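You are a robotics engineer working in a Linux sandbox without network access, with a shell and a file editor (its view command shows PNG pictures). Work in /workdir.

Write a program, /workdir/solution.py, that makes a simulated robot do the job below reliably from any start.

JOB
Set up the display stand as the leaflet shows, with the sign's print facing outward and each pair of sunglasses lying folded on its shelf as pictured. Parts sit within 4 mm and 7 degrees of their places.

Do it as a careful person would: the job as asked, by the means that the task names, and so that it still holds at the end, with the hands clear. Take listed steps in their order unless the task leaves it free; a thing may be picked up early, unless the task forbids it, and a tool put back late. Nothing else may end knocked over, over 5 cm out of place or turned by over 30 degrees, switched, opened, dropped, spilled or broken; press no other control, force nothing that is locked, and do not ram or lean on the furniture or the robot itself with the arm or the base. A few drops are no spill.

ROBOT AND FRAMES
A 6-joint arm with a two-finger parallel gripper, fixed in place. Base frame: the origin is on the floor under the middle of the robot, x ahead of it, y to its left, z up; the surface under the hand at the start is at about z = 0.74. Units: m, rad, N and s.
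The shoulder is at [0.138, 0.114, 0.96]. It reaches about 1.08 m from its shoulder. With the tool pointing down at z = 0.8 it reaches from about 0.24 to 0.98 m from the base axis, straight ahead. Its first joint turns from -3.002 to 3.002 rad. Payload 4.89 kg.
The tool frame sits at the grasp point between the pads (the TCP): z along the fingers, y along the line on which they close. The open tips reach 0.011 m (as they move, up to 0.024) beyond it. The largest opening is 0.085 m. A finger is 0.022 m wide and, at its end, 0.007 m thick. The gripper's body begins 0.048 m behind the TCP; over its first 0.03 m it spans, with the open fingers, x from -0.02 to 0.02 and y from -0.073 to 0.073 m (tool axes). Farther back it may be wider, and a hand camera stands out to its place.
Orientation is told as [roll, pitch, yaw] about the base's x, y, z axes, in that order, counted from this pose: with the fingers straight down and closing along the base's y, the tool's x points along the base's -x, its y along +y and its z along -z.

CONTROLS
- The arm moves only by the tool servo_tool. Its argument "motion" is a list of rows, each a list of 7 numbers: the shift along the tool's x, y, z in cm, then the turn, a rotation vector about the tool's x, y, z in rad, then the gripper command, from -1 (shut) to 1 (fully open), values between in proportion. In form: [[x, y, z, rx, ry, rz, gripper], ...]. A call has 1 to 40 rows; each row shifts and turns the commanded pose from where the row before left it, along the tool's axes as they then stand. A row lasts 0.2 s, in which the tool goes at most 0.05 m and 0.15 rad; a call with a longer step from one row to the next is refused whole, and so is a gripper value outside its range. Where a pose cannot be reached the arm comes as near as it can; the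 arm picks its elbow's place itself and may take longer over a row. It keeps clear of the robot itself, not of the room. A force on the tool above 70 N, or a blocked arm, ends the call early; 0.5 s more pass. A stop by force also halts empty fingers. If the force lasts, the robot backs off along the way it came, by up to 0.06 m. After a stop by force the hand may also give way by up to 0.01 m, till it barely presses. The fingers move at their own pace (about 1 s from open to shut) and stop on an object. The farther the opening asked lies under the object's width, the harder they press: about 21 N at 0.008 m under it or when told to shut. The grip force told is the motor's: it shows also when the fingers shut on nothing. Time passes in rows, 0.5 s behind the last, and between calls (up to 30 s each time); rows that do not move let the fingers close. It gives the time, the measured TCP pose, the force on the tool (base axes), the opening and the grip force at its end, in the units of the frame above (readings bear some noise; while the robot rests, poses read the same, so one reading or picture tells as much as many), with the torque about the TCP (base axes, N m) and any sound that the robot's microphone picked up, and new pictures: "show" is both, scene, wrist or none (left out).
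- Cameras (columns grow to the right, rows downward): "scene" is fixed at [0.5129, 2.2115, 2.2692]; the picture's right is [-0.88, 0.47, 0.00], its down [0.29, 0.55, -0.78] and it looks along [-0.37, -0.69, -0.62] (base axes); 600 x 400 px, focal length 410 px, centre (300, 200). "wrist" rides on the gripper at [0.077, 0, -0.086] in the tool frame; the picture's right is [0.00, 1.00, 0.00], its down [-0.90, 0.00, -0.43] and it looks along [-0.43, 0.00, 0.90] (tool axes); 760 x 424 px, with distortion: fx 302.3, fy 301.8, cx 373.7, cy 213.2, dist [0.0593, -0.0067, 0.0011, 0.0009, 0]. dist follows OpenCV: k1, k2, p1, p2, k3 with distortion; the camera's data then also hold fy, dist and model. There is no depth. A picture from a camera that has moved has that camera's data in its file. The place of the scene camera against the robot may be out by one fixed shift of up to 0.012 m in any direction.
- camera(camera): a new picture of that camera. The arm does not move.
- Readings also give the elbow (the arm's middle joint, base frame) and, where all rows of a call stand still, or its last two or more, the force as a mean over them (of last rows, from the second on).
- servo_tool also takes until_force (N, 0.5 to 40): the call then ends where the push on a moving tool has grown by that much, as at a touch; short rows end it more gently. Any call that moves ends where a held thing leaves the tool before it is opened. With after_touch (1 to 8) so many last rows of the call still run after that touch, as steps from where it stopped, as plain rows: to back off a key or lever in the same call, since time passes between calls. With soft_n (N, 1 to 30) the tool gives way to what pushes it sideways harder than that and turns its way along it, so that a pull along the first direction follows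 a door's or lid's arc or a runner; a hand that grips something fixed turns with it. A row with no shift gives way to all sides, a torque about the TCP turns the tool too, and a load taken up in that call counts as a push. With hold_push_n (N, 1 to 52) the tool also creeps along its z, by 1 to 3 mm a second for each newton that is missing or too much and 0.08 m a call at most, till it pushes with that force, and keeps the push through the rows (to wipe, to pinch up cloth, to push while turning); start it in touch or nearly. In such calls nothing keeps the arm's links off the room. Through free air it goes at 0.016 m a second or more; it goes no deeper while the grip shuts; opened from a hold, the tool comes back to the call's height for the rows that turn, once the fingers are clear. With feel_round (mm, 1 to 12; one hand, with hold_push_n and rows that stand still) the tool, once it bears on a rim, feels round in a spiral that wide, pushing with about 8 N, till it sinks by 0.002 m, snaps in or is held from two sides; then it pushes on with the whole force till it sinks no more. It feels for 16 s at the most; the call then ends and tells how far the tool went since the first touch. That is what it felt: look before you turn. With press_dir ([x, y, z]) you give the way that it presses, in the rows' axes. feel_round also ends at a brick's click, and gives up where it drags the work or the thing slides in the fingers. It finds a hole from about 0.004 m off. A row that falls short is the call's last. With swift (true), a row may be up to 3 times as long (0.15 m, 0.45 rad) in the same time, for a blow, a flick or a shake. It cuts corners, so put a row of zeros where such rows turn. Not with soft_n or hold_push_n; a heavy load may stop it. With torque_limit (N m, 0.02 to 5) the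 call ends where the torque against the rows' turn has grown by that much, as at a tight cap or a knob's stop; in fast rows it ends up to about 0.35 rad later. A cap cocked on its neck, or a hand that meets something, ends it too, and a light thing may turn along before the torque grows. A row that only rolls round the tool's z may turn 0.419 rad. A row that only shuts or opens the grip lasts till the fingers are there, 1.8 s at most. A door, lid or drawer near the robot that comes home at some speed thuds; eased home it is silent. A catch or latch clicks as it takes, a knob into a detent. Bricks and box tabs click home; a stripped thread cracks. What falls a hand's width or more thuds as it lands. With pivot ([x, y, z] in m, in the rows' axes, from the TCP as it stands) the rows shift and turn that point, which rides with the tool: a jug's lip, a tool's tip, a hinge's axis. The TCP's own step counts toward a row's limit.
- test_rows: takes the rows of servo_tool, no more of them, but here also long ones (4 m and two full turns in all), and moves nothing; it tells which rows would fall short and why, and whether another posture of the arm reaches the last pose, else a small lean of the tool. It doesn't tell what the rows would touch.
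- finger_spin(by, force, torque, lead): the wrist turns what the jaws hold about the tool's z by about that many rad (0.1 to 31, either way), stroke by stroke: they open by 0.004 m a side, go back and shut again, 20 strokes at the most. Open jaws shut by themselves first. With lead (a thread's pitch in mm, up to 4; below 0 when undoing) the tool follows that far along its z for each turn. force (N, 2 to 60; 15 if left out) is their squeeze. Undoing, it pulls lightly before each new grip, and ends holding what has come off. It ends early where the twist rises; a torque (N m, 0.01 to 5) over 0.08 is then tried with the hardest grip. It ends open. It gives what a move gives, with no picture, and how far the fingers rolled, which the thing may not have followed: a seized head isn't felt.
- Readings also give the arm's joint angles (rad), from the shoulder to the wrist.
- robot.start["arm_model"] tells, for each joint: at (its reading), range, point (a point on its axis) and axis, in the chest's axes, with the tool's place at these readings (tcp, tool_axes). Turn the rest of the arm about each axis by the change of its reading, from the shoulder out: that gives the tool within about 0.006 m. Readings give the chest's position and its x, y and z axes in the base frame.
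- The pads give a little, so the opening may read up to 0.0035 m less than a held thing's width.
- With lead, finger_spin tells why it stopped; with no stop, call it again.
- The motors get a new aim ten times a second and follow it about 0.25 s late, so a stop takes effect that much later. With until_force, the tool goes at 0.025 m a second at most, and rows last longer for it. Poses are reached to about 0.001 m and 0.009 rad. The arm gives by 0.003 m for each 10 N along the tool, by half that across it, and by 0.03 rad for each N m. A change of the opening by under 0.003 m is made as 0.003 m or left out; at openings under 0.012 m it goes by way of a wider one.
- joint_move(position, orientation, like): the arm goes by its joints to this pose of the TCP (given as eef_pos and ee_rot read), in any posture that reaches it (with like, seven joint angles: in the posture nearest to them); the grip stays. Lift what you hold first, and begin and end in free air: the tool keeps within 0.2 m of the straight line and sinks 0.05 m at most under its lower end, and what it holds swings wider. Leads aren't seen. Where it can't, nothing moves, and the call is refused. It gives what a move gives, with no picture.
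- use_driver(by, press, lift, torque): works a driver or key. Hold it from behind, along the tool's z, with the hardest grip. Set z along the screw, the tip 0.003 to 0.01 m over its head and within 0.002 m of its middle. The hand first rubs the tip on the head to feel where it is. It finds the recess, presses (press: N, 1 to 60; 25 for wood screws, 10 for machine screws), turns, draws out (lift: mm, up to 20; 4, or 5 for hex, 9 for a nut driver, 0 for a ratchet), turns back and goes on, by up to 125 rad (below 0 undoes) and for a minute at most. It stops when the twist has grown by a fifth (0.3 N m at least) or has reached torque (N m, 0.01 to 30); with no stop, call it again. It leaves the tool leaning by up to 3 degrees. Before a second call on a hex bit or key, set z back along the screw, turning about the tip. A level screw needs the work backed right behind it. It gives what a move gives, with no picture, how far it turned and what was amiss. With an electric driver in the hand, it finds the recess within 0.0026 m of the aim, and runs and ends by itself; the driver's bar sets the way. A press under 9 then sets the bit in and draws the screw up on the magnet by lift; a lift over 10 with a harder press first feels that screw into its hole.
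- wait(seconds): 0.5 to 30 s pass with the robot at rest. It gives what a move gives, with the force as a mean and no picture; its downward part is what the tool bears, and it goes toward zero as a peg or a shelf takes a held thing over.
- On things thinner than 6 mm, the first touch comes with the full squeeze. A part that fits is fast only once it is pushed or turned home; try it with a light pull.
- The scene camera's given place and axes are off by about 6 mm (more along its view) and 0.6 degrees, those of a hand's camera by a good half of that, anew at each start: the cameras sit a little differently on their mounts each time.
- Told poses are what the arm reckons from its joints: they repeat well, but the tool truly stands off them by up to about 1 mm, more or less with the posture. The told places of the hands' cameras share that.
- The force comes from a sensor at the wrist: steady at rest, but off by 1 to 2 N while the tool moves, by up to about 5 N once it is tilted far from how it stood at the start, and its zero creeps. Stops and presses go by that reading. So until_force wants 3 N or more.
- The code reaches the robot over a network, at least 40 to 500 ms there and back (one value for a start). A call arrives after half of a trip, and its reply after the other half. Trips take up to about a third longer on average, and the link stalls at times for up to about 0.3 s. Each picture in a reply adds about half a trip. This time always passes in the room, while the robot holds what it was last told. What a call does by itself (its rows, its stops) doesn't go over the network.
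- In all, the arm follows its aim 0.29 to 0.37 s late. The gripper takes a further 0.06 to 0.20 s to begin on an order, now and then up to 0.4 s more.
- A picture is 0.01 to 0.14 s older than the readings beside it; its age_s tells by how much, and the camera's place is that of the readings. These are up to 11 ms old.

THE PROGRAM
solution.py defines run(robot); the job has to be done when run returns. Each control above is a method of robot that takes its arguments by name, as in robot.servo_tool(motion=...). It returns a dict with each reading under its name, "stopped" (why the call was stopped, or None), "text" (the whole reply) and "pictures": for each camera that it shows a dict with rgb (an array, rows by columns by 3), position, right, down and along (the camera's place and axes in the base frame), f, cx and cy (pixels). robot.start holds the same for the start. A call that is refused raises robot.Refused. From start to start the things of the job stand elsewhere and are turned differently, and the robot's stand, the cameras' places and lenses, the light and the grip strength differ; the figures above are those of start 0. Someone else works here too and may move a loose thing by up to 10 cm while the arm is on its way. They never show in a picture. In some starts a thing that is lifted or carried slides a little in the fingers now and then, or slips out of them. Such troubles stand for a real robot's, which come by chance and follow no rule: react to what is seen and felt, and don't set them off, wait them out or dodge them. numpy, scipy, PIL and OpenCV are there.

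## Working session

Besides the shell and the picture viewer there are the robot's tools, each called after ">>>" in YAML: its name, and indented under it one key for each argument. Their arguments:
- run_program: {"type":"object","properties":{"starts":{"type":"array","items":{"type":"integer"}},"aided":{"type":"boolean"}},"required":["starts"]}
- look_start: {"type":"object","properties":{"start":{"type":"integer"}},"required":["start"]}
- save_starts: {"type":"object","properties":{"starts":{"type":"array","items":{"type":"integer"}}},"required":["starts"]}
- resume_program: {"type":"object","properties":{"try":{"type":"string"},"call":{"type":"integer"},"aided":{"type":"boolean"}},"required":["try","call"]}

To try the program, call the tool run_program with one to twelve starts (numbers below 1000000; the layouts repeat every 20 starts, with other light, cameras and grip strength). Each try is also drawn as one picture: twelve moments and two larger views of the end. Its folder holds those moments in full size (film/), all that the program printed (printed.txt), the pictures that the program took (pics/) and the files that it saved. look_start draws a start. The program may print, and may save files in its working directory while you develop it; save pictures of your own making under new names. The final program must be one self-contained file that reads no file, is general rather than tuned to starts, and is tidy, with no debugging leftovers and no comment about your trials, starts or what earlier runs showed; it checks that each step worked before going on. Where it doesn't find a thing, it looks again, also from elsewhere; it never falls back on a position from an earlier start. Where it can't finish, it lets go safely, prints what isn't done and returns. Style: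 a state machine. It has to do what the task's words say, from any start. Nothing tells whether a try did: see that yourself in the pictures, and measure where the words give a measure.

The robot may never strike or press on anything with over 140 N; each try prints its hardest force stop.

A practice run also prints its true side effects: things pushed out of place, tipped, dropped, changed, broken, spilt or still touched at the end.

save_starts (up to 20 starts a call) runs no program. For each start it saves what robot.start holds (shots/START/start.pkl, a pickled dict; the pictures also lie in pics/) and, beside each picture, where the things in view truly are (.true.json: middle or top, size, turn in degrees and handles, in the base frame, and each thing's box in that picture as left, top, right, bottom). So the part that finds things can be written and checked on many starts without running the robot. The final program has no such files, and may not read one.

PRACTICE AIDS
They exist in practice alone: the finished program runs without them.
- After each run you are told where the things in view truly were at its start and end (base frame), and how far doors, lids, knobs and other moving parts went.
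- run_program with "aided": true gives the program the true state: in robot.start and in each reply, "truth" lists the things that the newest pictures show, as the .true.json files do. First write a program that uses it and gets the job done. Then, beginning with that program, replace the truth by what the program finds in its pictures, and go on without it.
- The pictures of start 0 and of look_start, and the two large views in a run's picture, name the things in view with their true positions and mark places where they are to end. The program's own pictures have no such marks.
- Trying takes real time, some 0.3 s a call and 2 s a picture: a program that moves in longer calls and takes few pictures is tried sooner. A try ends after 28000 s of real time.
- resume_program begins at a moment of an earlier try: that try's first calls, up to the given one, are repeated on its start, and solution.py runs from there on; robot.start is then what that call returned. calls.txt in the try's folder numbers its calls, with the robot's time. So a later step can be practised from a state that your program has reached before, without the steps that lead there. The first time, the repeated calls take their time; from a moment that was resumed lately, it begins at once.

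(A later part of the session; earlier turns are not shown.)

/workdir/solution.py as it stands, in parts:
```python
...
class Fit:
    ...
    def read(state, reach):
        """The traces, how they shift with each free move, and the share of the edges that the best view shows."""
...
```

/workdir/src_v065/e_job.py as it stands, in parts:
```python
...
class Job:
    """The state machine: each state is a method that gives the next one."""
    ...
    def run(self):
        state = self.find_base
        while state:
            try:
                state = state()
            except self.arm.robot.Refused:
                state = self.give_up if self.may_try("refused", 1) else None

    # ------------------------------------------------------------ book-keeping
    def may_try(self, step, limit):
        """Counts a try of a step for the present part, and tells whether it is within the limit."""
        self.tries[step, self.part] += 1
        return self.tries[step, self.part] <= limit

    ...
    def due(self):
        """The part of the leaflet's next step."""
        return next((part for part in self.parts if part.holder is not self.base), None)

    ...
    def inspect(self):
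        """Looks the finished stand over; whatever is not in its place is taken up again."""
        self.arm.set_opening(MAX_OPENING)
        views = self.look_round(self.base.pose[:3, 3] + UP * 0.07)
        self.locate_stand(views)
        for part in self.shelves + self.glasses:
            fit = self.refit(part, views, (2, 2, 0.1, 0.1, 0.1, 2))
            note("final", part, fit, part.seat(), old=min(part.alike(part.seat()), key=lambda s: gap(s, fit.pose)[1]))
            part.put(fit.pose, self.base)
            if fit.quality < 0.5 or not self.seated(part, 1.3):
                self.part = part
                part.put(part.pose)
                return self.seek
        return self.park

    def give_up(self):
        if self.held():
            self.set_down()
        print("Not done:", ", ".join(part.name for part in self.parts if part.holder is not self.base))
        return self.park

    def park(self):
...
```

```bash
cd /workdir && sed -n '580,1053p' solution.py
```

```text
# ---------------------------------------------------------------- the parts

TABLE = 0.74
TRAY_FLOOR = 0.745
BASE_TOP = 0.768


def spots(xs, ys, zs):
    """A grid of points, from millimetres."""
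    return np.array([[x, y, z] for x in xs for y in ys for z in zs], float) * MM


def loop_edges(corners, step, hollow=False, shade=ANY):
    """The upper edge of a wall that runs anticlockwise through the corners (millimetres)."""
    corners = np.asarray(corners, float) * MM
    points, ways = [], []
    for a, b in zip(corners, np.roll(corners, -1, 0)):
        count = max(1, round(np.linalg.norm(b - a) / step))
        points += [a + (b - a) * (i + 0.5) / count for i in range(count)]
        ways += [unit(b - a)] * count
    return Edges(points, ways, UP, unit(np.cross(ways, UP)) * (-1 if hollow else 1), shade)


def rounded(corners):
    """A closed line with twice the corners, on a smooth curve through the given ones."""
    ahead, beyond, behind = (np.roll(corners, step, 0) for step in (-1, -2, 1))
    return np.stack([corners, (9 * (corners + ahead) - beyond - behind) / 16], 1).reshape(-1, 3)


def oblong(x, y, z, length, width, radius=0):
    """Corners of a level oblong, which may be rounded."""
    corners = []
    for quarter, (i, j) in enumerate(((1, 1), (-1, 1), (-1, -1), (1, -1))):
        for angle in (np.linspace(0, 1, 4 if radius else 1) + quarter) * np.pi / 2:
            corners.append([x + i * (length / 2 - radius) + radius * np.cos(angle),
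                            y + j * (width / 2 - radius) + radius * np.sin(angle), z])
    return corners


def box_edges(box, counts, shade=ANY, bevel=0.0):
    """The outline of a block, with so many points on each edge along x, y and z; its upright ends may be bevelled."""
    parts, size = [], box.high - box.low
    for axis, count in enumerate(counts):
        a, b = (axis + 1) % 3, (axis + 2) % 3
        for i in (-1, 1):
            for j in (-1, 1):
                points = np.tile((box.low + box.high) / 2, (count, 1))
                points[:, axis] += np.linspace(-1, 1, count) * max(size[axis] / 2 - 2 * MM, 0.5 * MM)
                points[:, [a, b]] += (size[[a, b]] - bevel * (axis != 2)) * [i / 2, j / 2]
                parts.append(Edges(points, np.eye(3)[axis], i * np.eye(3)[a], j * np.eye(3)[b], shade, True))
    return sum(parts[1:], parts[0]).at(box.pose)


def bar(start, end, width, thickness):
    """A flat bar between two points (millimetres)."""
    way, length = unit(end - start), np.linalg.norm(end - start)
    across = unit(np.cross(UP, way))
    pose = frame(start * MM, np.stack([way, across, np.cross(way, across)], 1))
    return block((0, length), (-width / 2, width / 2), (-thickness / 2, thickness / 2)).at(pose)


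class Grip:
    """A way to take a part: the tool's pose in the part's frame, and the openings before, on and after it.

    A grip on a fallen part does not lead to the seat: the part is set down on the table, at the roll with which it
    lands. With a pivot it lands on that far edge first, and is then laid over it like a page.
    """

    def __init__(self, tips, rot, openings, cost=0.0, lands=None, pivot=None):
        self.opening, self.width, self.release = np.array(openings) * MM
        self.pose = frame(np.array(tips) * MM - rot[:, 2] * tip_reach(self.width), rot)
        self.cost, self.lands, self.pivot = cost, lands, pivot

    def squared(self, hold):
        """A part's pose in the tool's frame after the pads have centred it and turned it flat against them."""
        pitch = rotvec(hold[:3, :3] @ self.pose[:3, :3])[1]
        rot = turn(y=pitch) @ self.pose[:3, :3].T
        return frame(carry(hold, self.pose[:3, 3]) * [1, 0, 1] - rot @ self.pose[:3, 3], rot)

    def landing(self, rest, hold):
        """The tool's poses that leave the part in this rest. Over a pivot, the part swivels between the pads."""
        if self.pivot is None:
            return [rest @ inverse(hold)]
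        edge = carry(rest, np.array(self.pivot) * MM)
        axis, raised = unit(np.cross(rest[:3, 3] - edge, UP)), edge[2] - TABLE
        pinch, steep, poses = [-8 * MM, 0, tip_reach(self.width) - 3 * MM], 72 * DEG, []
        for angle in np.linspace(steep, raised / abs(self.pivot[0] * MM) + 3 * DEG, 9):
            tool = shifted(swung(rest, edge, axis * angle), -UP * raised) @ inverse(hold)
            swivel = tool[:3, 1] * np.sign(tool[:3, 1] @ axis) * 1.4 * (steep - angle)
            poses.append(swung(tool, carry(tool, pinch), swivel))
        return poses


def from_above(count):
    return [turn(z=2 * np.pi * i / count) @ FINGERS_DOWN for i in range(count)]


def aslant(corner, up, side, tilt=50):
    """Fingertips and axes of a hand that leans to one side, camera uppermost, with its pads' lowest corner there."""
    sine, cosine = np.sin(tilt * DEG), np.cos(tilt * DEG)
    x, z = np.array([[sine, -cosine], [-cosine, -sine]]) @ [up, side]
    return np.add(corner, 11 * x), np.stack([x, np.cross(z, x), z], 1)


def pinches(site, up, along, depth, openings, lands, banks=(0, -15, 15, -30, 30)):
    """Grips that fetch a part out of a tight place: across one site on it, with the hand leaning every way."""
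    grips = []
    for end, tilt, bank in product((1, -1), (0, 25, 50), banks):
        tips, rot = aslant(np.multiply(up, -depth), up, np.multiply(along, end), tilt)
        spin = turn(*np.multiply(along, bank * DEG))
        grips.append(Grip(site + spin @ tips, spin @ rot, openings, 6 + tilt / 50 + abs(bank) / 10, lands))
    return grips


class Fall:
    """A way in which a part may come to lie, rolled about its x. On its edge, it can be tipped upright.

    Screens are the boxes with which the part hides its own edges, and par is the share of the rest that stand out.
    """

    play = (4, 4, 3, 7, 4, 7)
    proof = 0.45

    def __init__(self, roll, marks, edges, grips, screens=(), on_edge=False, par=1.0):
        self.roll, self.lean, self.on_edge, self.par = roll, turn(x=roll * DEG), on_edge, par
        self.marks, self.edges, self.grips, self.screens = marks, edges, grips, screens


class Part:
    """A thing on the table. Its frame lies in its middle, with z up as it stands in the display.

    It rides with its holder, which is the hand, the base, or None while it lies loose. Twins counts the turns about
    z that leave it the same, and depth is how far it sinks into its seat. Marks are the cues to search for, and
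    rests the poses in which it is laid out. Play is how far a loose one may lie off the pose found, along,
    across and up, and slack how far a held one may lie off its grip, in the tool's axes (millimetres and degrees).
    Proof is the share of its edges that a close picture has to confirm.
    """

    twins = 1
    depth = 0
    proof = 0.6
    roll = 0
    lean = np.eye(3)
    on_edge = False
    par = 1.0
    play = (4, 4, 2, 0, 0, 8)
    slack = (0.6, 0.5, 0.6, 0.5, 0.6, 0.6)
    falls = screens = ()
    support = tray = holder = local = last = None

    @property
    def pose(self):
        return self.local if self.holder is None else self.holder.pose @ self.local

    def put(self, pose, holder=None):
        """Notes where the part is; None if that is not known."""
        self.holder, self.local = holder, pose if holder is None else inverse(holder.pose) @ pose
        self.last = self.last if pose is None else pose

    def solids(self):
        return [] if self.local is None else [box.at(self.pose) for box in self.boxes]

    def heights(self, pose):
        """The heights of its lowest and highest corners in this pose."""
        corners = np.concatenate([carry(pose, box.corners()) for box in self.boxes])
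        return corners[:, 2].min(), corners[:, 2].max()

    def alike(self, pose):
        """The poses in which the part looks as it does in this one."""
        return [pose @ frame(rot=turn(z=2 * np.pi * i / self.twins)) for i in range(self.twins)]

    def way(self, pose):
        """The marks, edges, play and grips for this pose: the part's own while it is upright, else a fall's."""
        return max([self, *self.falls], key=lambda way: pose[2, :3] @ way.lean[2])

    def lying(self, floor, span, step, lean=np.eye(3)):
        """Its poses on a floor, at some lean and turned about the vertical in steps (degrees)."""
        height = floor - self.heights(frame(rot=lean))[0]
        return [frame(UP * height, turn(z=angle * DEG) @ lean) for angle in np.arange(0, span, step)]

    def corrected(self, pose, views):
        """The pose, with what the outline alone leaves open."""
        return pose


class Base(Part):
    name = "base"
    HOLES = {"short": (-56, -50), "medium": (56, 4), "tall": (-56, 58)}
    SLOT = (66, -62)
    TOP = 14

    def __init__(self):
        self.boxes = [block((-110, 110), (-90, 90), (-14, 14))]
        self.edges = loop_edges(oblong(0, 0, self.TOP, 219.5, 179.5, 12), 12 * MM)
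        self.edges += loop_edges(oblong(*self.SLOT, self.TOP, 71.5, 6.2), 6 * MM, True, BRIGHTER)
        for hole in self.HOLES.values():
            self.edges += loop_edges(oblong(*hole, self.TOP, 13, 13), 4 * MM, True, BRIGHTER)
        around = np.concatenate([spots((-122, 122), range(-75, 76, 30), [-6]),
                                 spots(range(-90, 91, 30), (-102, 102), [-6])])
        holes = np.concatenate([spots([x], [y], [self.TOP]) for x, y in self.HOLES.values()]
                               + [spots((40, 66, 92), [self.SLOT[1]], [self.TOP])])
        self.marks = [("walnut", spots((-100, -70, -30, 10, 40, 70, 100), (-80, -30, 25, 80), [self.TOP])),
                      ("not walnut", around), ("dark", holes)]
        self.rests = self.lying(TABLE, 360, 4)


class Leaflet(Part):
    """The leaflet is a tent card; its frame lies in the middle of the front's lower edge."""

    name = "leaflet"

    def __init__(self):
        lean = frame(rot=turn(x=-26.8 * DEG))
        self.boxes = [block((-212, 212), (-2, 30), (0, 297)).at(lean), block((-212, 212), (110, 200), (0, 240))]
        rows = [*range(0, 100, 9), 297]
        self.strips = [block((-212, 212), (0, 2), span).at(lean) for span in zip(rows, rows[1:])]
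        page = loop_edges(oblong(0, 148.5, 0, 420, 297), 12 * MM, shade=BRIGHTER)
        self.edges = page.at(lean @ frame(rot=turn(x=np.pi / 2)))
        margin = np.concatenate([spots(range(-200, 201, 40), [0], [8]), spots((-202, 202), [0], range(30, 151, 30))])
        self.marks = [("white", carry(lean, margin)), ("not white", spots(range(-200, 201, 40), [-12], [0])),
                      ("not white", carry(lean, spots((-224, 224), [0], range(0, 121, 30))))]
        self.rests = [frame(UP * TABLE, turn(z=angle * DEG)) for angle in range(0, 360, 3)]


class Tray(Part):
    """Its frame lies on the table under its middle; fittings are the blocks that stand in it."""

    def __init__(self, fittings):
        self.edges = box_edges(block((-125, 125), (-135, 135), (0, 11)), (25, 27, 0), YELLOWER)
        rims = [block((121 * side, 125 * side), (-135, 135), (0, 11)) for side in (1, -1)]
        rims += [block((-125, 125), (131 * side, 135 * side), (0, 11)) for side in (1, -1)]
        self.boxes = [block((-125, 125), (-135, 135), (0, 5))] + rims + fittings


class PostTray(Tray):
    name = "post tray"
    HOLDERS = {"short": (-95, -83), "medium": (-95, 0), "tall": (-95, 83)}

    def __init__(self):
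        holders = [block((x - 12, x + 12), (y - 12, y + 12), (5, 23)) for x, y in self.HOLDERS.values()]
        rails = [block((x - 3, x + 3), (y - 15, y + 15), (5, 20)) for x in (-25, 85) for y in (-83, 0, 83)]
        super().__init__(holders + rails)


class SampleTray(Tray):
    name = "sample tray"
    HOLDER = (95, 0)

    def __init__(self):
        super().__init__([block((87, 103), (-40, 40), (5, 19))])


class Post(Part):
    twins = 4
    depth = 20 * MM
    proof = 0.45

    def __init__(self, base, tray, size, length):
        self.name, self.support, self.tray, self.top = size + " post", base, tray, length / 2
        top = self.top
        self.place = frame(np.array([*base.HOLES[size], base.TOP + top]) * MM - UP * self.depth)
        self.home = frame(np.array([*tray.HOLDERS[size], 5 + top]) * MM)
        self.boxes = [block((-6, 6), (-6, 6), (-top, top))]
        self.edges = box_edges(self.boxes[0], (6, 6, 8 + length // 20), YELLOWER, 0.7 * MM)
        self.marks = [("yellow", spots([0], [0], np.linspace(24 - top, top - 3, 6))),
                      ("yellow", spots([0], [0], (top - 11, top - 3))),
                      ("not yellow", spots([0], [0], (top + 18, top + 26))),
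                      ("not yellow", spots((-14, 14), (-14, 14), (top - 4, 24 - top)))]
        self.rests = self.lying(TRAY_FLOOR, 90, 30)
        openings = 44, 12, 34
        self.grips = [Grip((0, 0, max(top - 33, 27 - top)), rot, openings) for rot in from_above(4)]
        marks = [("yellow", spots([0], [3], np.linspace(3 - top, top - 3, 8))),
                 ("yellow", spots([0], [3], (4 - top, top - 4))),
                 ("not yellow", spots([0], [0], (-top - 10, top + 10))),
                 ("not yellow", spots((-16, 16), [0], (5 - top, 0, top - 5)))]
        grips = [Grip(*aslant((0, y, z * end), (0, 1, 0), UP * end, tilt), (opening, 12, 34), cost + more, roll)
                 for end, upright in ((1, 0), (-1, 180))
                 for y, opening, more in ((-4, 34, 0), (-4, 22, 0.5), (-1, 34, 1), (-1, 22, 1.5))
                 for z, tilt, cost, roll in ((0, 50, 0, upright), (top / 2, 50, 1, upright),
                                             (0, 0, 5, 90), (top - 4, 0, 6, 90))]
        grips += [Grip(*aslant((3 * side, -3, 0), LEFT, AHEAD * side, 0), np.add((16, 0, 16), length), 6, 90)
                  for side in (1, -1) if (length + 16) * MM < MAX_OPENING]
        self.falls = [Fall(90, marks, box_edges(self.boxes[0], (4, 4, 8 + length // 10)), grips)]

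    def seat(self):
        return self.support.pose @ self.place

    def corrected(self, pose, views):
        """The pose, turned as its holder is while it stands in the tray, or as the pads will roll it while it lies."""
        if slant(pose) > 45 * DEG:
            across = unit(np.cross(UP, pose[:3, 2]))
            return frame(pose[:3, 3], np.stack([across, np.cross(pose[:3, 2], across), pose[:3, 2]], 1))
        if self.tray.pose is None or gap(pose, self.tray.pose @ self.home)[0] > 8 * MM:
            return pose
        return frame(pose[:3, 3], self.tray.pose[:3, :3])


class Sign(Part):
    """The print is on the upper half of the face towards -y."""

    name = "sign"
    depth = 20 * MM
    slack = (0.8, 0.5, 0.6, 0.5, 1, 1.5)

    def __init__(self, base, tray):
        self.support, self.tray = base, tray
        self.place = frame(np.array([*base.SLOT, base.TOP + 31]) * MM - UP * self.depth)
        self.home = frame(np.array([*tray.HOLDER, 36]) * MM, turn(z=np.pi / 2))
        self.boxes = [block((-35, 35), (-2.5, 2.5), (-31, 31))]
        dark, glossy = (box_edges(self.boxes[0], (14, 2, 14), shade) for shade in (DARKER, ANY))
        top = dark.points[:, 2] > 30 * MM
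        self.edges = dark.only(~top) + glossy.only(top)
        face = spots((-28, -14, 0, 14, 28), [0], (-10, 2, 14, 26))
        self.marks = [("black", face), ("black", face), ("not black", spots((-47, 47), [0], (-10, 10, 28))),
                      ("not black", spots((-25, 0, 25), (-30, 30), (-10, 28)))]
        self.rests = self.lying(TRAY_FLOOR, 180, 7.5)
        openings = 85, 70, 82
        self.grips = [Grip((0, 0, 1), turn(z=side * np.pi / 2) @ FINGERS_DOWN, openings, cost)
                      for side, cost in ((1, 0), (-1, 1))]
        around = np.concatenate([spots((-42, 42), [0], (-24, 0, 24)), spots((-28, 0, 28), [0], (-38, 38))])
        marks = [("black", spots((-30, -15, 0, 15, 30), [0], (-26, -13, 0, 13, 26))), ("not black", around)]
        grips = [Grip(*aslant((0, 9 * side, 9), -UP, LEFT * side, tilt), openings, cost, lands)
                 for side, tilt, cost, lands in ((-1, 50, 0, -90), (1, 50, 9, 90), (-1, 0, 5, 180), (1, 0, 5, 180))]
        self.falls = [Fall(180, [(cue, -points) for cue, points in self.marks], self.edges, grips)]
        for side in (-1, 1):
            up, roll = np.array([0, side, 0]), 90 * side
            ends = (1,) if side < 0 else (1, -1)
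            grips = [Grip(*aslant(-2 * up + UP * z * end, up, UP * end), (78, 70, 82), z / 15, 90 - 90 * end)
                     for end in ends for z in (0, 15)]
            grips += [Grip(*aslant(-2 * up + along * offset, up, along, 0), (width + 8, width, width + 12), 5, roll)
                      for along, width in ((UP, 70), (-UP, 70), (AHEAD, 62), (-AHEAD, 62))
                      for offset in (-10, 11, 32)]
            self.falls.append(Fall(roll, marks, glossy, grips))

    def seat(self):
        return self.support.pose @ self.place

    def corrected(self, pose, views):
        """The pose, or that half turn of it which has the print where the views show fine bright lines."""
        poses = [pose @ frame(rot=np.diag(signs)) for signs in ((1, 1, 1), (-1, -1, 1), (-1, 1, -1), (1, -1, -1))]
        votes = [0.005 * way[2, 2] + 0.05 * (way is poses[0]) for way in poses]
        for number, way in enumerate(poses):
            lines = [carry(way, spots(range(-26, 27, 2), [-2.5], rows)) for rows in ((19, 17, 15), (-4, -6, -8))]
            for view in views:
                seen = view.sees(lines[0], view.load) & view.sees(lines[1], view.load)
                if unit(view.eye - way[:3, 3]) @ way[:3, 1] < -0.2 and seen.mean() > 0.3:
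                    ink, blank = (view.cue("print", view.project(line[seen])[None]).mean() for line in lines)
                    votes[number] += np.clip(ink - blank - 0.2, -0.2, 0.4)
        return poses[int(np.argmax(votes))]


class Shelf(Part):
    twins = 2
    depth = 14 * MM
    play = (4, 4, 3, 5, 3, 8)

    def __init__(self, post):
        self.name, self.support = "shelf for the " + post.name, post
        self.boxes = [block((-79, 79), (-24, 24), (4, 11)), block((-9, 9), (-9, 9), (-11, 4))]
        self.edges = outline = box_edges(self.boxes[0], (18, 9, 1), WHITER)
        for end in (1, -1):
            rim_foot = spots([77 * end], np.linspace(-19, 19, 12), [7.8])
            self.edges += Edges(rim_foot, (0, 1, 0), (-end, 0, -0.4), -UP, DARKER)
        self.mouth = loop_edges(oblong(0, 0, 11, 12.6, 12.6), 3 * MM, True, BRIGHTER).at(frame(rot=turn(x=np.pi)))
        self.marks = [("white", spots((-70, -45, -15, 15, 45, 70), (-16, 0, 16), [11])),
                      ("not white", spots((-88, 88), (-16, 0, 16), [11])),
                      ("not white", spots(range(-70, 71, 28), (-33, 33), [11]))]
        self.rests = self.lying(TRAY_FLOOR, 180, 4)
        self.grips = [Grip((x, 0, z), rot, (opening, 48, 62), abs(x) / 30 + cost)
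                      for rot in from_above(2) for x in (0, -20, 20, -40, 40)
                      for z, opening, cost in ((-3, 66, 0), (-3, 57, 0.3), (2, 56, 0.8), (5.5, 56, 1.1))]
        self.grips += [Grip(*aslant((x * end, 0, z), UP, (end, 0, 0), tilt), (opening, 48, 62), 4 + tilt / 50, 0)
                       for end in (1, -1) for z, opening in ((0, 62), (3, 55))
                       for x, tilt in ((74, 0), (-52, 0), (66, 25), (30, 25), (-30, 25), (66, 50), (30, 50), (-30, 50))]
        grips = [Grip(*aslant((x * end, 0, 10), -UP, (end, 0, 0), tilt), (opening, 48, 66), cost, roll, pivot)
                 for end in (1, -1) for opening in (62, 56)
                 for x, tilt, cost, roll, pivot in ((58, 50, 0, 0, (-79 * end, 0, 4)), (45, 0, 5, 180, None),
                                                    (-23, 0, 5, 180, None))]
        grips += pinches(UP * -4, -UP, AHEAD, 4, (30, 18, 34), 180) + pinches(UP * -4, -UP, LEFT, 4, (30, 18, 34), 180)
        self.falls = [Fall(180, self.marks, outline + self.mouth, grips)]
        for side in (1, -1):
            grips = [grip for x in (-62, -35, 35, 62) for grip in pinches(
                (x, 24 * side, 7.5), LEFT * side, AHEAD, 11, (38, 7, 38), 45 * side, (0, -15, 15))]
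            self.falls.append(Fall(45 * side, self.marks, outline, grips, on_edge=True))

    def seat(self):
        post = self.support
        return frame(carry(post.pose, UP * (post.top - 4) * MM), post.support.pose[:3, :3])

    def corrected(self, pose, views):
        """The pose, or the plate turned over in its place, by whether the socket's mouth shows on top."""
        down, up = sorted((pose, pose @ frame(UP * 15 * MM, turn(x=np.pi))), key=lambda way: way[2, 2])
        mouth = fit_pose(self.mouth, down, views, (2, 2, 2, 0, 0, 0))
        return down if mouth.quality > 0.5 else up if mouth.shown > 0.7 else pose


class Glasses(Part):
    """Folded, lenses up, the brow towards +y. A model is the outline of one lens, the height of the middle over the
    floor with lenses up and with lenses down, and the bend and the width of an arm."""

    SLIM = ([[63.0, 1.0, 0.4], [63.4, 9.1, 2.8], [57.9, 16.0, 5.8], [45.8, 18.2, 7.4], [36.0, 18.3, 8.6],
             [26.7, 17.1, 8.4], [16.8, 14.4, 8.0], [10.3, 8.5, 6.2], [10.7, 1.0, 3.9], [13.8, -5.5, 2.0],
             [17.9, -11.9, -0.1], [25.4, -17.1, -2.2], [36.0, -18.1, -3.0], [46.9, -17.5, -3.8],
             [58.0, -14.6, -4.2], [62.3, -6.8, -2.2]], 18, 4.6, (31, 9.5), 5.5)
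    BOLD = ([[59.5, 1.0, 2.3], [60.2, 8.2, 4.2], [56.3, 14.5, 6.9], [45.1, 16.3, 9.3], [36.0, 16.5, 10.6],
             [27.3, 15.9, 10.8], [17.8, 13.9, 10.7], [9.9, 8.6, 8.9], [9.2, 1.0, 6.6], [12.4, -5.9, 4.2],
             [16.4, -13.0, 2.0], [24.3, -18.7, -0.2], [36.0, -18.9, -0.3], [47.6, -18.5, -2.2],
             [55.8, -13.2, -1.6], [58.2, -5.6, 0.5]], 20, 6.5, (35, 6.5), 8)
    SHADES = {"yellow": (0.55, 0.35, -0.75, 0), "teal": (-0.8, 0.45, 0.45, 0), "pink": (0.85, -0.5, -0.05, 0)}
    FORWARD = 4.0
    RAKE = 19
    play = (4, 4, 3, 4, 3, 8)
    slack = (1.5, 1.5, 1.5, 3, 3, 2)

    def __init__(self, shelf, colour, model):
        lens, self.below, front, bend, width = model
        self.name, self.support, shade = colour + " sunglasses", shelf, self.SHADES[colour]
        self.boxes = [block((-72, 72), (-20, 20), (-self.below, -5.5)),
                      block((-72, 72), (-21, 21), (-3, front)).at(frame(rot=turn(x=self.RAKE * DEG)))]
        lens = rounded(np.array(lens))
        left, right = (loop_edges(outline, 10 * MM, True, shade) for outline in (lens, (lens * [-1, 1, 1])[::-1]))
        self.edges = lenses = left + right
        rim = (lenses.points - lenses.others * 1.5 * MM)[::4]
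        self.marks = [(colour, np.concatenate([rim, spots((-68, 68), [13], [0]), spots([0], [7], [8])])),
                      ("dark", (lenses.points + lenses.others * 7 * MM)[::4]),
                      ("not " + colour, spots((-36, 36), [0], [4]))]
        self.rests = self.lying(TRAY_FLOOR, 360, 5)
        self.grips = [Grip((x, 0, z - self.below), rot, (60, 41, 56), float(x * rot[0, 0] < 0) + cost)
                      for x in (-36, 36) for rot in from_above(2) for z, cost in ((7, 0), (15, 4))]
        self.grips += [Grip(*aslant((x * end, 0, 7 - self.below), UP, (end, 0, 0), tilt), (opening, 41, 56), 5, 0)
                       for end in (1, -1) for opening in (56, 49)
                       for x, tilt in ((47, 0), (-25, 0), (40, 25), (-32, 25), (34, 50))]
        for x in (-38, 38):
            self.grips += pinches((x, 0, front - 3), UP, AHEAD, 8, (52, 41, 56), 0, (15, 30))
        self.grips += pinches((0, 3, front), UP, AHEAD, 8, (36, 17, 36), 0)

        raked = turn(x=self.RAKE * DEG)
        normal = raked[:, 2]
        backs = Edges(lenses.points - UP * 3 * MM, lenses.ways, -UP, lenses.others, shade)
        arms = []
        for side, height in ((1, 1), (-1, 6)):
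            corners = np.array([[69, 15, 9 + height / 3], [-bend[0], bend[1], height], [-66, -11, 2]])
            corners = corners * [side, 1, 1] - UP * self.below
            arms += [bar(start, end, width, 3) for start, end in zip(corners, corners[1:])]
        along = np.concatenate([carry(arm.pose, np.linspace(0, arm.high * [1, 0, 0], 4)) for arm in arms])
        around = np.concatenate([spots((-84, 84), [0], [-5]), spots((-45, 0, 45), (-30, 30), (-26, 16))])
        marks = [("near " + colour, along), ("near " + colour, rim), ("not " + colour, around)]
        prone = 180 - self.RAKE
        face = normal * (front - 1)
        grips = [Grip(*aslant(face + (x * end, 0, 0), -normal, (end, 0, 0), tilt), (opening, 43, 60), *rest)
                 for end in (1, -1) for opening, more in ((58, 0), (50, 1))
                 for x, tilt, *rest in ((45, 50, more, 0, (-72 * end, 0, -12)), (47, 0, 5 + more, prone),
                                        (-25, 0, 5 + more, prone))]
        for x in (-22, 0, 22):
            grips += pinches((x, bend[1] + 1.5, 4 - self.below), -normal, AHEAD, 7, (26, width + 1.5, 30), prone)
        self.falls = [Fall(prone, marks, backs, grips, [arm.grown(1.5 * MM) for arm in arms])]

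        inward, shade = unit(np.cross(normal, lenses.ways)), BLUER if colour == "teal" else shade
        edges = [box_edges(arm, (round(arm.high[0] / 0.008), 0, 0), shade) for arm in arms]
        for face, points in ((normal, lenses.points), (-normal, lenses.points - normal * 3.5 * MM)):
            edges += [Edges(points, lenses.ways, face, inward, shade),
                      Edges(points - inward * 3.5 * MM, lenses.ways, face, -inward, shade, True)]
        screens = [block((17 * side, 55 * side), (-14, 14), (front - 4, front - 3)).at(frame(rot=raked))
                   for side in (1, -1)]
        for roll, up in ((65, raked[:, 1]), (-88, -raked[:, 1])):
            grips = [grip for x in (-45, -28, 28, 45)
                     for grip in pinches((x, 0, front - 3) + 17 * up, up, AHEAD, 8, (18, 4.5, 22), roll)]
            self.falls.append(Fall(roll, marks, sum(edges[1:], edges[0]), grips, screens, on_edge=True, par=0.7))

    def seat(self):
        level = frame(self.support.pose[:3, 3], self.support.seat()[:3, :3])
        return level @ frame(np.array([0, -self.FORWARD, 8 + self.below]) * MM)
```

```bash
cd /workdir && sed -n '335,579p' solution.py
```

```text
class Trace:
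    """The contrast that one view shows across each visible edge point of a posed thing.

    Offsets count in pixels, or close up in the grain of the models.
    """

    STEP = 0.5
    GRAIN = 0.5 * MM

    def __init__(self, view, edges, pose, blocks, reach):
        rot = pose[:3, :3]
        points = carry(pose, edges.points)
        sight = unit(view.eye - points)
        first, second = ((sight * (normals @ rot.T)).sum(1) for normals in (edges.faces, edges.others))
        keep = np.where(edges.outline, first * second < 0, first > 0.1)
        keep &= np.abs((sight * (edges.ways @ rot.T)).sum(1)) < 0.985
        self.in_front = int(keep.sum())
        keep[keep] = view.sees(points[keep], blocks)
        self.view, self.edges, self.points = view, edges.only(keep), points[keep]
        self.count = len(self.points)
        if not self.count:
            return
        self.pixels = view.project(self.points)
        along = unit(view.project(self.points + self.edges.ways @ rot.T * 1e-4) - self.pixels)
        outward = np.where(self.edges.outline[:, None], self.edges.faces + self.edges.others, self.edges.others)
        outward = view.project(self.points + outward @ rot.T * 1e-4) - self.pixels
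        self.across = along[:, ::-1] * [1, -1]
        self.across *= np.where((self.across * outward).sum(1) < 0, -1, 1)[:, None]
        self.scale = np.maximum(1, self.GRAIN * view.focal[0] / np.linalg.norm(self.points - view.eye, axis=1))
        self._read(along, reach)

    def _read(self, along, reach):
        steps = np.arange(-reach - 1, reach + 1.01, self.STEP)
        line = self.pixels[:, None] + steps[:, None] * (self.across * self.scale[:, None])[:, None]
        colour = np.mean([self.view.sample(self.view.layers, line + k * along[:, None]) for k in (-1.5, 0, 1.5)], 0)
        drop = colour[:, :-2] - colour[:, 2:]
        shades = self.edges.shades[:, None]
        size = np.where(shades.any(2), np.maximum((drop * shades).sum(2), 0), np.linalg.norm(drop[..., :3], axis=2))
        size /= np.sqrt(3)
        strongest = cv2.dilate(size, np.ones((1, 13), np.uint8))
        self.steps = steps[1:-1]
        before, after = np.roll(size, 1, 1), np.roll(size, -1, 1)
        peaks = (size > before) & (size >= after)
        peaks[:, [0, -1]] = False
        self.peak_weight = ramp(size, 1.5, 9) * (size / (strongest + 1e-6)) ** 2 * peaks
        self.peak_rank = self.peak_weight * (0.7 + 0.3 * ramp(size, 9, 30))
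        self.peak_at = self.steps + self.STEP * peaks * (after - before) / (2 * (2 * size - before - after) + 1e-9)

    def offsets(self, points, mount=None):
        """How far across the edges these points show from the traced ones."""
        return ((self.view.project(points, mount) - self.pixels) * self.across).sum(1) / self.scale

    def slopes(self, moves):
        return np.stack([self.offsets(self.points + move * 1e-4) for move in moves], 1) / 1e-4

    def match(self, expected, width):
        """The offset of the likeliest edge near each expected offset, and how far to trust it."""
        odds = self.peak_weight * np.exp(-0.5 * ((self.peak_at - expected[:, None]) / width) ** 2)
        total = odds.sum(1)
        return (odds * self.peak_at).sum(1) / (total + 1e-9), total / (total + 0.25)

    def hits(self):
        return (self.peak_weight * (np.abs(self.peak_at) < 1.2)).max(1) > 0.3


class Fit:
    """A pose with the share of its edges that the views confirm, all and the last alone, and the share they show."""

    def __init__(self, pose, quality=0.0, latest=0.0, shown=0.0):
        self.pose, self.quality, self.latest, self.shown = pose, quality, latest, shown


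def best_shift(traces, slopes, rng):
    """Searches the moves, in units of their leeway, for the one that lays most edges on peaks of contrast."""
    peaks = np.concatenate([trace.peak_rank for trace in traces]).astype(np.float32)
    steps, rows = traces[0].steps, np.arange(len(peaks))
    mean, spread = np.zeros(slopes.shape[1]), np.eye(slopes.shape[1])
    for blur in (5, 4, 3, 2, 1.5):
        smooth = np.max([np.roll(peaks, k, 1) * np.float32(np.exp(-0.5 * (k / blur) ** 2)) for k in range(-10, 11)], 0)
        tries = rng.multivariate_normal(mean, spread, 500)
        tries[0] = mean
        index = np.clip(np.rint((tries @ slopes.T - steps[0]) / Trace.STEP), 0, len(steps) - 1).astype(int)
        scores = smooth[rows, index].mean(1) * np.exp(-0.015 * (tries ** 2).sum(1))
        elite = tries[np.argsort(-scores)[:20]]
        mean = elite[:5].mean(0)
        spread = np.atleast_2d(np.cov(elite.T)) * 1.5 + 1e-4 * np.eye(len(mean))
    return mean


def fit_pose(edges, pose, views, leeway, blocks=(), own=(), axes=np.eye(3), about=None, held=False):
    """Moves a pose onto the pictures' edges.

    The leeway is three shifts (mm) and three turns (degrees) in the given axes. Blocks stand in the room and may
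    hide edges; so may the thing's own boxes, which move with it, and the hand's load, unless the thing is held.
    """
    leeway = np.array(leeway) * np.repeat([MM, DEG], 3)
    free = np.nonzero(leeway)[0]
    about = pose[:3, 3] if about is None else about

    def posed(state):
        step = np.zeros(6)
        step[free] = state * leeway[free]
        return shifted(swung(pose, about, axes @ step[3:]), axes @ step[:3])

    def read(state, reach):
        """The traces, how they shift with each free move, and the share of the edges that the best view shows."""
        now = posed(state)
        hiding = [*blocks, *(box.at(now) for box in own)]
        traces = [Trace(view, edges, now, hiding + ([] if held else view.load), reach) for view in views]
        shown = max(trace.count / max(trace.in_front, 1) for trace in traces)
        traces = [trace for trace in traces if trace.count]
        slopes = [trace.slopes([axes[:, i] if i < 3 else np.cross(axes[:, i - 3], trace.points - about)
                                for i in free]) * leeway[free] for trace in traces]
        return traces if sum(trace.count for trace in traces) >= 12 else [], slopes, shown

    def settle(state):
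        for widths, reach in (((2, 1.5, 1, 1), 8), ((1, 0.8, 0.7, 0.7), 5), ((), 5)):
            traces, slopes, shown = read(state, reach)
            if not traces:
                return Fit(pose)
            every, step = np.concatenate(slopes), np.zeros(len(free))
            for width in widths:
                found, trust = np.concatenate([trace.match(s @ step, width) for trace, s in zip(traces, slopes)], 1)
                weighted = every.T * trust * min(1, 40 / len(every))
                stiffness = weighted @ every / 0.25 + np.eye(len(free))
                step = np.linalg.solve(stiffness, weighted @ found / 0.25 - state)
            state = state + step
        hits = [trace.hits() for trace in traces]
        return Fit(posed(state), np.concatenate(hits).mean(), hits[-1].mean() * (traces[-1].view is views[-1]), shown)

    start = np.zeros(len(free))
    traces, slopes, _ = read(start, 30)
    if not traces:
        return Fit(pose)
    near, far = settle(start), settle(best_shift(traces, np.concatenate(slopes), np.random.default_rng(0)))
    return far if far.quality > near.quality else near


def calibrate(camera, edges, views, poses):
    """Finds the camera's seat from views of one level thing, each with its own fit; gives the thing's Fit."""
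    start, first = camera.mount, frame(poses[-1][:3, 3], turn(z=heading(poses[-1][:, 0])))
    state = np.zeros(10)
    doubt = np.repeat([8 * MM, 0.8 * DEG], 3)

    def unpack(x):
        return start @ frame(x[:3], turn(*x[3:6])), frame(first[:3, 3] + x[6:9], turn(z=x[9]) @ first[:3, :3])

    for width in (1.5, 1.5, 1, 0.7):
        traces = [trace for trace in (Trace(v, edges, p, (), 6) for v, p in zip(views, poses)) if trace.count]
        matches = [trace.match(np.zeros(trace.count), width) for trace in traces]

        def misses(x):
            mount, pose = unpack(x)
            return np.concatenate([x[:6] / doubt] + [
                np.sqrt(trust) * (trace.offsets(carry(pose, trace.edges.points), mount) - found)
                for trace, (found, trust) in zip(traces, matches)])

        state = least_squares(misses, state, x_scale=1e-3, loss="soft_l1").x
        camera.mount, pose = unpack(state)
        poses = [pose] * len(views)
    traces = [Trace(view, edges, pose, (), 5) for view in views]
    return Fit(pose, min(trace.hits().mean() for trace in traces if trace.count))


# ---------------------------------------------------------------- searching for things

class Chart:
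    """A patch of the room seen from above: the views' cues, laid onto level planes."""

    def __init__(self, views, middle, radius, cell):
        self.views, self.middle, self.radius, self.cell = views, middle, radius, cell
        self.pad = int(0.25 / cell)
        self.size = 2 * int(radius / cell) + 1
        steps = (np.arange(self.size + 2 * self.pad) - self.size // 2 - self.pad) * cell
        self.xs, self.ys = middle[0] + steps, middle[1] + steps
        self.index = np.stack(np.meshgrid(*[np.arange(len(steps)) / 4] * 2), -1).astype(np.float32)
        self.ignore(())

    def covers(self, pose, margin=0.0):
        return np.abs(pose[:2, 3] - self.middle[:2]).max() < self.radius + margin

    def ignore(self, boxes):
        """Leaves out the pixels that boxes account for, each of (height, box) on the planes under its height."""
        self.hidden = [view.cover(boxes) for view in self.views]
        self.layers = {}

    def blend(self, cue, pixels, heights):
        """The mean cue at some points, given by their pixels in each view; 0.4 where no view shows them."""
        total, seen = 0.2, 0.5
        for view, hidden, where in zip(self.views, self.hidden, pixels):
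            free = View.sample(2 - hidden, where) > 2 - heights - 4 * MM
            total, seen = total + view.cue(cue, where) * free, seen + free
        return np.float32(total / seen)

    def layer(self, cue, level):
        """The cue on the plane at so many cells' height."""
        if (cue, level) not in self.layers:
            x, y = np.meshgrid(self.xs[::4], self.ys[::4], indexing="ij")
            plane = np.stack([x, y, np.full_like(x, level * self.cell)], -1)
            pixels = (View.sample(view.project(plane).astype(np.float32), self.index) for view in self.views)
            self.layers[cue, level] = self.blend(cue, pixels, level * self.cell)
        return self.layers[cue, level]

    def rate(self, marks, pose):
        """How well a thing in this pose suits the cues."""
        result = 1.0
        for cue, points in marks:
            points = carry(pose, points)[None]
            result *= self.blend(cue, [view.project(points) for view in self.views], points[..., 2]).mean()
        return result ** (1 / len(marks))

    def clearings(self, height):
        """Places on the bare table, and how far it is bare round each."""
        bare = self.layer("table", round(height / self.cell)) > 0.65
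        room = cv2.distanceTransform(bare.astype(np.uint8), cv2.DIST_L2, 5)[::4, ::4] * self.cell
        i, j = np.nonzero(room)
        return np.stack([self.xs[4 * i], self.ys[4 * j], np.full(len(i), height)], 1), room[i, j]

    def score(self, marks, pose):
        """For each cell, how well a thing of this height and turn would suit the cues there."""
        result = np.ones((self.size, self.size), np.float32)
        for cue, points in marks:
            total = np.zeros_like(result)
            spots = carry(pose, points) / self.cell
            for (i, j), level in zip(np.rint(spots[:, :2]).astype(int) + self.pad, np.rint(spots[:, 2] / 2) * 2):
                total += self.layer(cue, level)[i:i + self.size, j:j + self.size]
            result *= total / len(points)
        return result ** (1 / len(marks))

    def search(self, marks, rests, count):
        """The best few places for a thing that lies in one of the given rests: [(score, pose)]."""
        best, which = np.zeros((self.size, self.size), np.float32), np.zeros((self.size, self.size), int)
        for number, rest in enumerate(rests):
            score = self.score(marks, rest)
            which[score > best] = number
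            best = np.maximum(best, score)
        found, apart = [], int(0.015 / self.cell)
        for _ in range(count):
            i, j = np.unravel_index(best.argmax(), best.shape)
            place = [self.xs[i + self.pad], self.ys[j + self.pad], 0]
            found.append((float(best[i, j]), shifted(rests[which[i, j]], place)))
            best[max(i - apart, 0):i + apart + 1, max(j - apart, 0):j + apart + 1] = 0
        return found
```

```bash
cd /workdir && cp -r src src_v067 && python3 - <<'E'
p='src/e_job.py';s=open(p).read()
a='''            except self.arm.robot.Refused:
                state = self.give_up if self.may_try("refused", 1) else None
'''
b='''            except Exception as error:
                print(f"Stopped in {state.__name__}: {error!r}")
                state = self.give_up if self.may_try("error", 1) else None
        if self.due():
            print("Not done:", ", ".join(part.name for part in self.parts if part.holder is not self.base))
'''
assert s.count(a)==1;s=s.replace(a,b)
c='''        print("Not done:", ", ".join(part.name for part in self.parts if part.holder is not self.base))
        return self.park
'''
assert s.count(c)==1;s=s.replace(c,'        return self.park\n')
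open(p,'w').write(s)
E
grep -n "def give_up" -A8 src/e_job.py; grep -n "def run" -A12 src/e_job.py | head -16
python3 dev/final.py && cat >> solution.py <<'E'


_touch = Job.touch_down
def touch_down(self):
    if self.part is self.posts[1]:
        self.arm.robot.servo_tool(motion=[[50, 0, 0, 0, 0, 0, -1]])
    return _touch(self)
Job.touch_down = touch_down
E
```

```text
777:    def give_up(self):
778-        if self.held():
779-            self.set_down()
780-        return self.park
781-
782-    def park(self):
783-        """Lifts the hand clear of everything."""
784-        self.arm.rise(max(0.0, 1.05 - self.arm.aim[2, 3]))
785-
35:    def run(self):
36-        state = self.find_base
37-        while state:
38-            try:
39-                state = state()
40-            except Exception as error:
41-                print(f"Stopped in {state.__name__}: {error!r}")
42-                state = self.give_up if self.may_try("error", 1) else None
43-        if self.due():
44-            print("Not done:", ", ".join(part.name for part in self.parts if part.holder is not self.base))
45-
46-    # ------------------------------------------------------------ book-keeping
47-
--
787:def run(robot):
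788-    Job(robot).run()
1955 lines
```

>>> run_program:
  starts: [1]
  aided: true

```text
start 1: the program ran to its end; ended at 163 s after 67 calls; force stops 0; side effects: none; picture: runs/068_start1/film.png
truly, at the start (base frame, m): walnut display base middle [0.521, -0.223, 0.754], turned 126.0 degrees; short brass post middle [0.734, 0.069, 0.77], turned -134.0 degrees; white display shelf middle [0.647, -0.02, 0.756], turned -134.0 degrees; yellow sunglasses middle [0.363, -0.536, 0.763], turned -145.0 degrees; medium brass post middle [0.794, 0.011, 0.787], turned -134.0 degrees; white display shelf middle [0.707, -0.078, 0.756], turned -134.0 degrees; teal sunglasses middle [0.317, -0.469, 0.765], turned -145.0 degrees; tall brass post middle [0.853, -0.046, 0.805], turned -134.0 degrees; white display shelf middle [0.766, -0.136, 0.756], turned -134.0 degrees; pink sunglasses middle [0.268, -0.4, 0.763], turned -145.0 degrees; black name sign middle [0.216, -0.538, 0.776], turned 125.0 degrees; post tray middle [0.727, -0.057, 0.751], turned -134.0 degrees; display leaflet middle [0.693, -0.513, 0.873], turned -137.0 degrees
truly, at the end (base frame, m): walnut display base middle [0.521, -0.223, 0.754], turned 126.0 degrees; short brass post middle [0.594, -0.239, 0.773], turned -144.0 degrees; white display shelf middle [0.647, -0.02, 0.756], turned -134.0 degrees; yellow sunglasses middle [0.363, -0.536, 0.763], turned -145.0 degrees; medium brass post middle [0.525, -0.442, 0.782], turned -140.0 degrees; white display shelf middle [0.707, -0.078, 0.756], turned -134.0 degrees; teal sunglasses middle [0.317, -0.469, 0.765], turned -145.0 degrees; tall brass post middle [0.853, -0.046, 0.805], turned -134.0 degrees; white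 display shelf middle [0.766, -0.136, 0.756], turned -134.0 degrees; pink sunglasses middle [0.268, -0.4, 0.763], turned -145.0 degrees; black name sign middle [0.216, -0.538, 0.776], turned 125.0 degrees; display leaflet middle [0.693, -0.513, 0.873], turned -137.0 degrees; yellow sunglasses outer arm middle [0.366, -0.546, 0.748], turned to 0.7 degrees (shut 0.0, open 86.0); teal sunglasses inner arm middle [0.328, -0.473, 0.752], turned to -0.0 degrees (shut 0.0, open 86.0); teal sunglasses outer arm middle [0.316, -0.481, 0.748], turned to -0.0 degrees (shut 0.0, open 86.0); sample tray middle [0.292, -0.486, 0.749], turned -145.0 degrees
truly, parts that move: teal sunglasses inner arm turns from 0 (shut) to 86 (open) degrees: -0 at the start, -0 to -0 on the way, -0 at the end; teal sunglasses outer arm turns from 0 (shut) to 86 (open) degrees: -0 at the start, -0 to -0 on the way, -0 at the end; yellow sunglasses outer arm turns from 0 (shut) to 86 (open) degrees: 0.7 at the start, 0.7 to 0.7 on the way, 0.7 at the end; pink sunglasses outer arm turns from 0 (shut) to 86 (open) degrees: 0.7 at the start, 0.7 to 0.7 on the way, 0.7 at the end; pink sunglasses inner arm turns from 0 (shut) to 86 (open) degrees: -0 at the start, -0 to -0 on the way, -0 at the end; brown sample box right lid wing turns from 90 (shut) to 0 (open) degrees: 0 at the start, 0 to 0 on the way, 0 at the end; brown sample box lid turns from 90 (shut) to 0 (open) degrees: 0 at the start, 0 to 0 on the way, 0 at the end; brown sample box back wall turns from 90 (shut) to 0 (open) degrees: -0 at the start, -0 to -0 on the way, -0 at the end
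Stopped in touch_down: Refused('row 1 steps farther than a row can; nothing moved')
Not done: medium post, tall post, sign, shelf for the short post, shelf for the medium post, shelf for the tall post, yellow sunglasses, teal sunglasses, pink sunglasses
```

```bash
cd /workdir && python3 dev/final.py && tail -12 solution.py && md5sum solution.py && diff dev/final_067.py solution.py
```

```text
1955 lines
    def give_up(self):
        if self.held():
            self.set_down()
        return self.park

    def park(self):
        """Lifts the hand clear of everything."""
        self.arm.rise(max(0.0, 1.05 - self.arm.aim[2, 3]))


def run(robot):
    Job(robot).run()
217fcef90aea2fc98a74ef6559f86f5d  solution.py
1233,1234c1233,1237
<             except self.arm.robot.Refused:
<                 state = self.give_up if self.may_try("refused", 1) else None
---
>             except Exception as error:
>                 print(f"Stopped in {state.__name__}: {error!r}")
>                 state = self.give_up if self.may_try("error", 1) else None
>         if self.due():
>             print("Not done:", ", ".join(part.name for part in self.parts if part.holder is not self.base))
1944d1946
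<         print("Not done:", ", ".join(part.name for part in self.parts if part.holder is not self.base))
```

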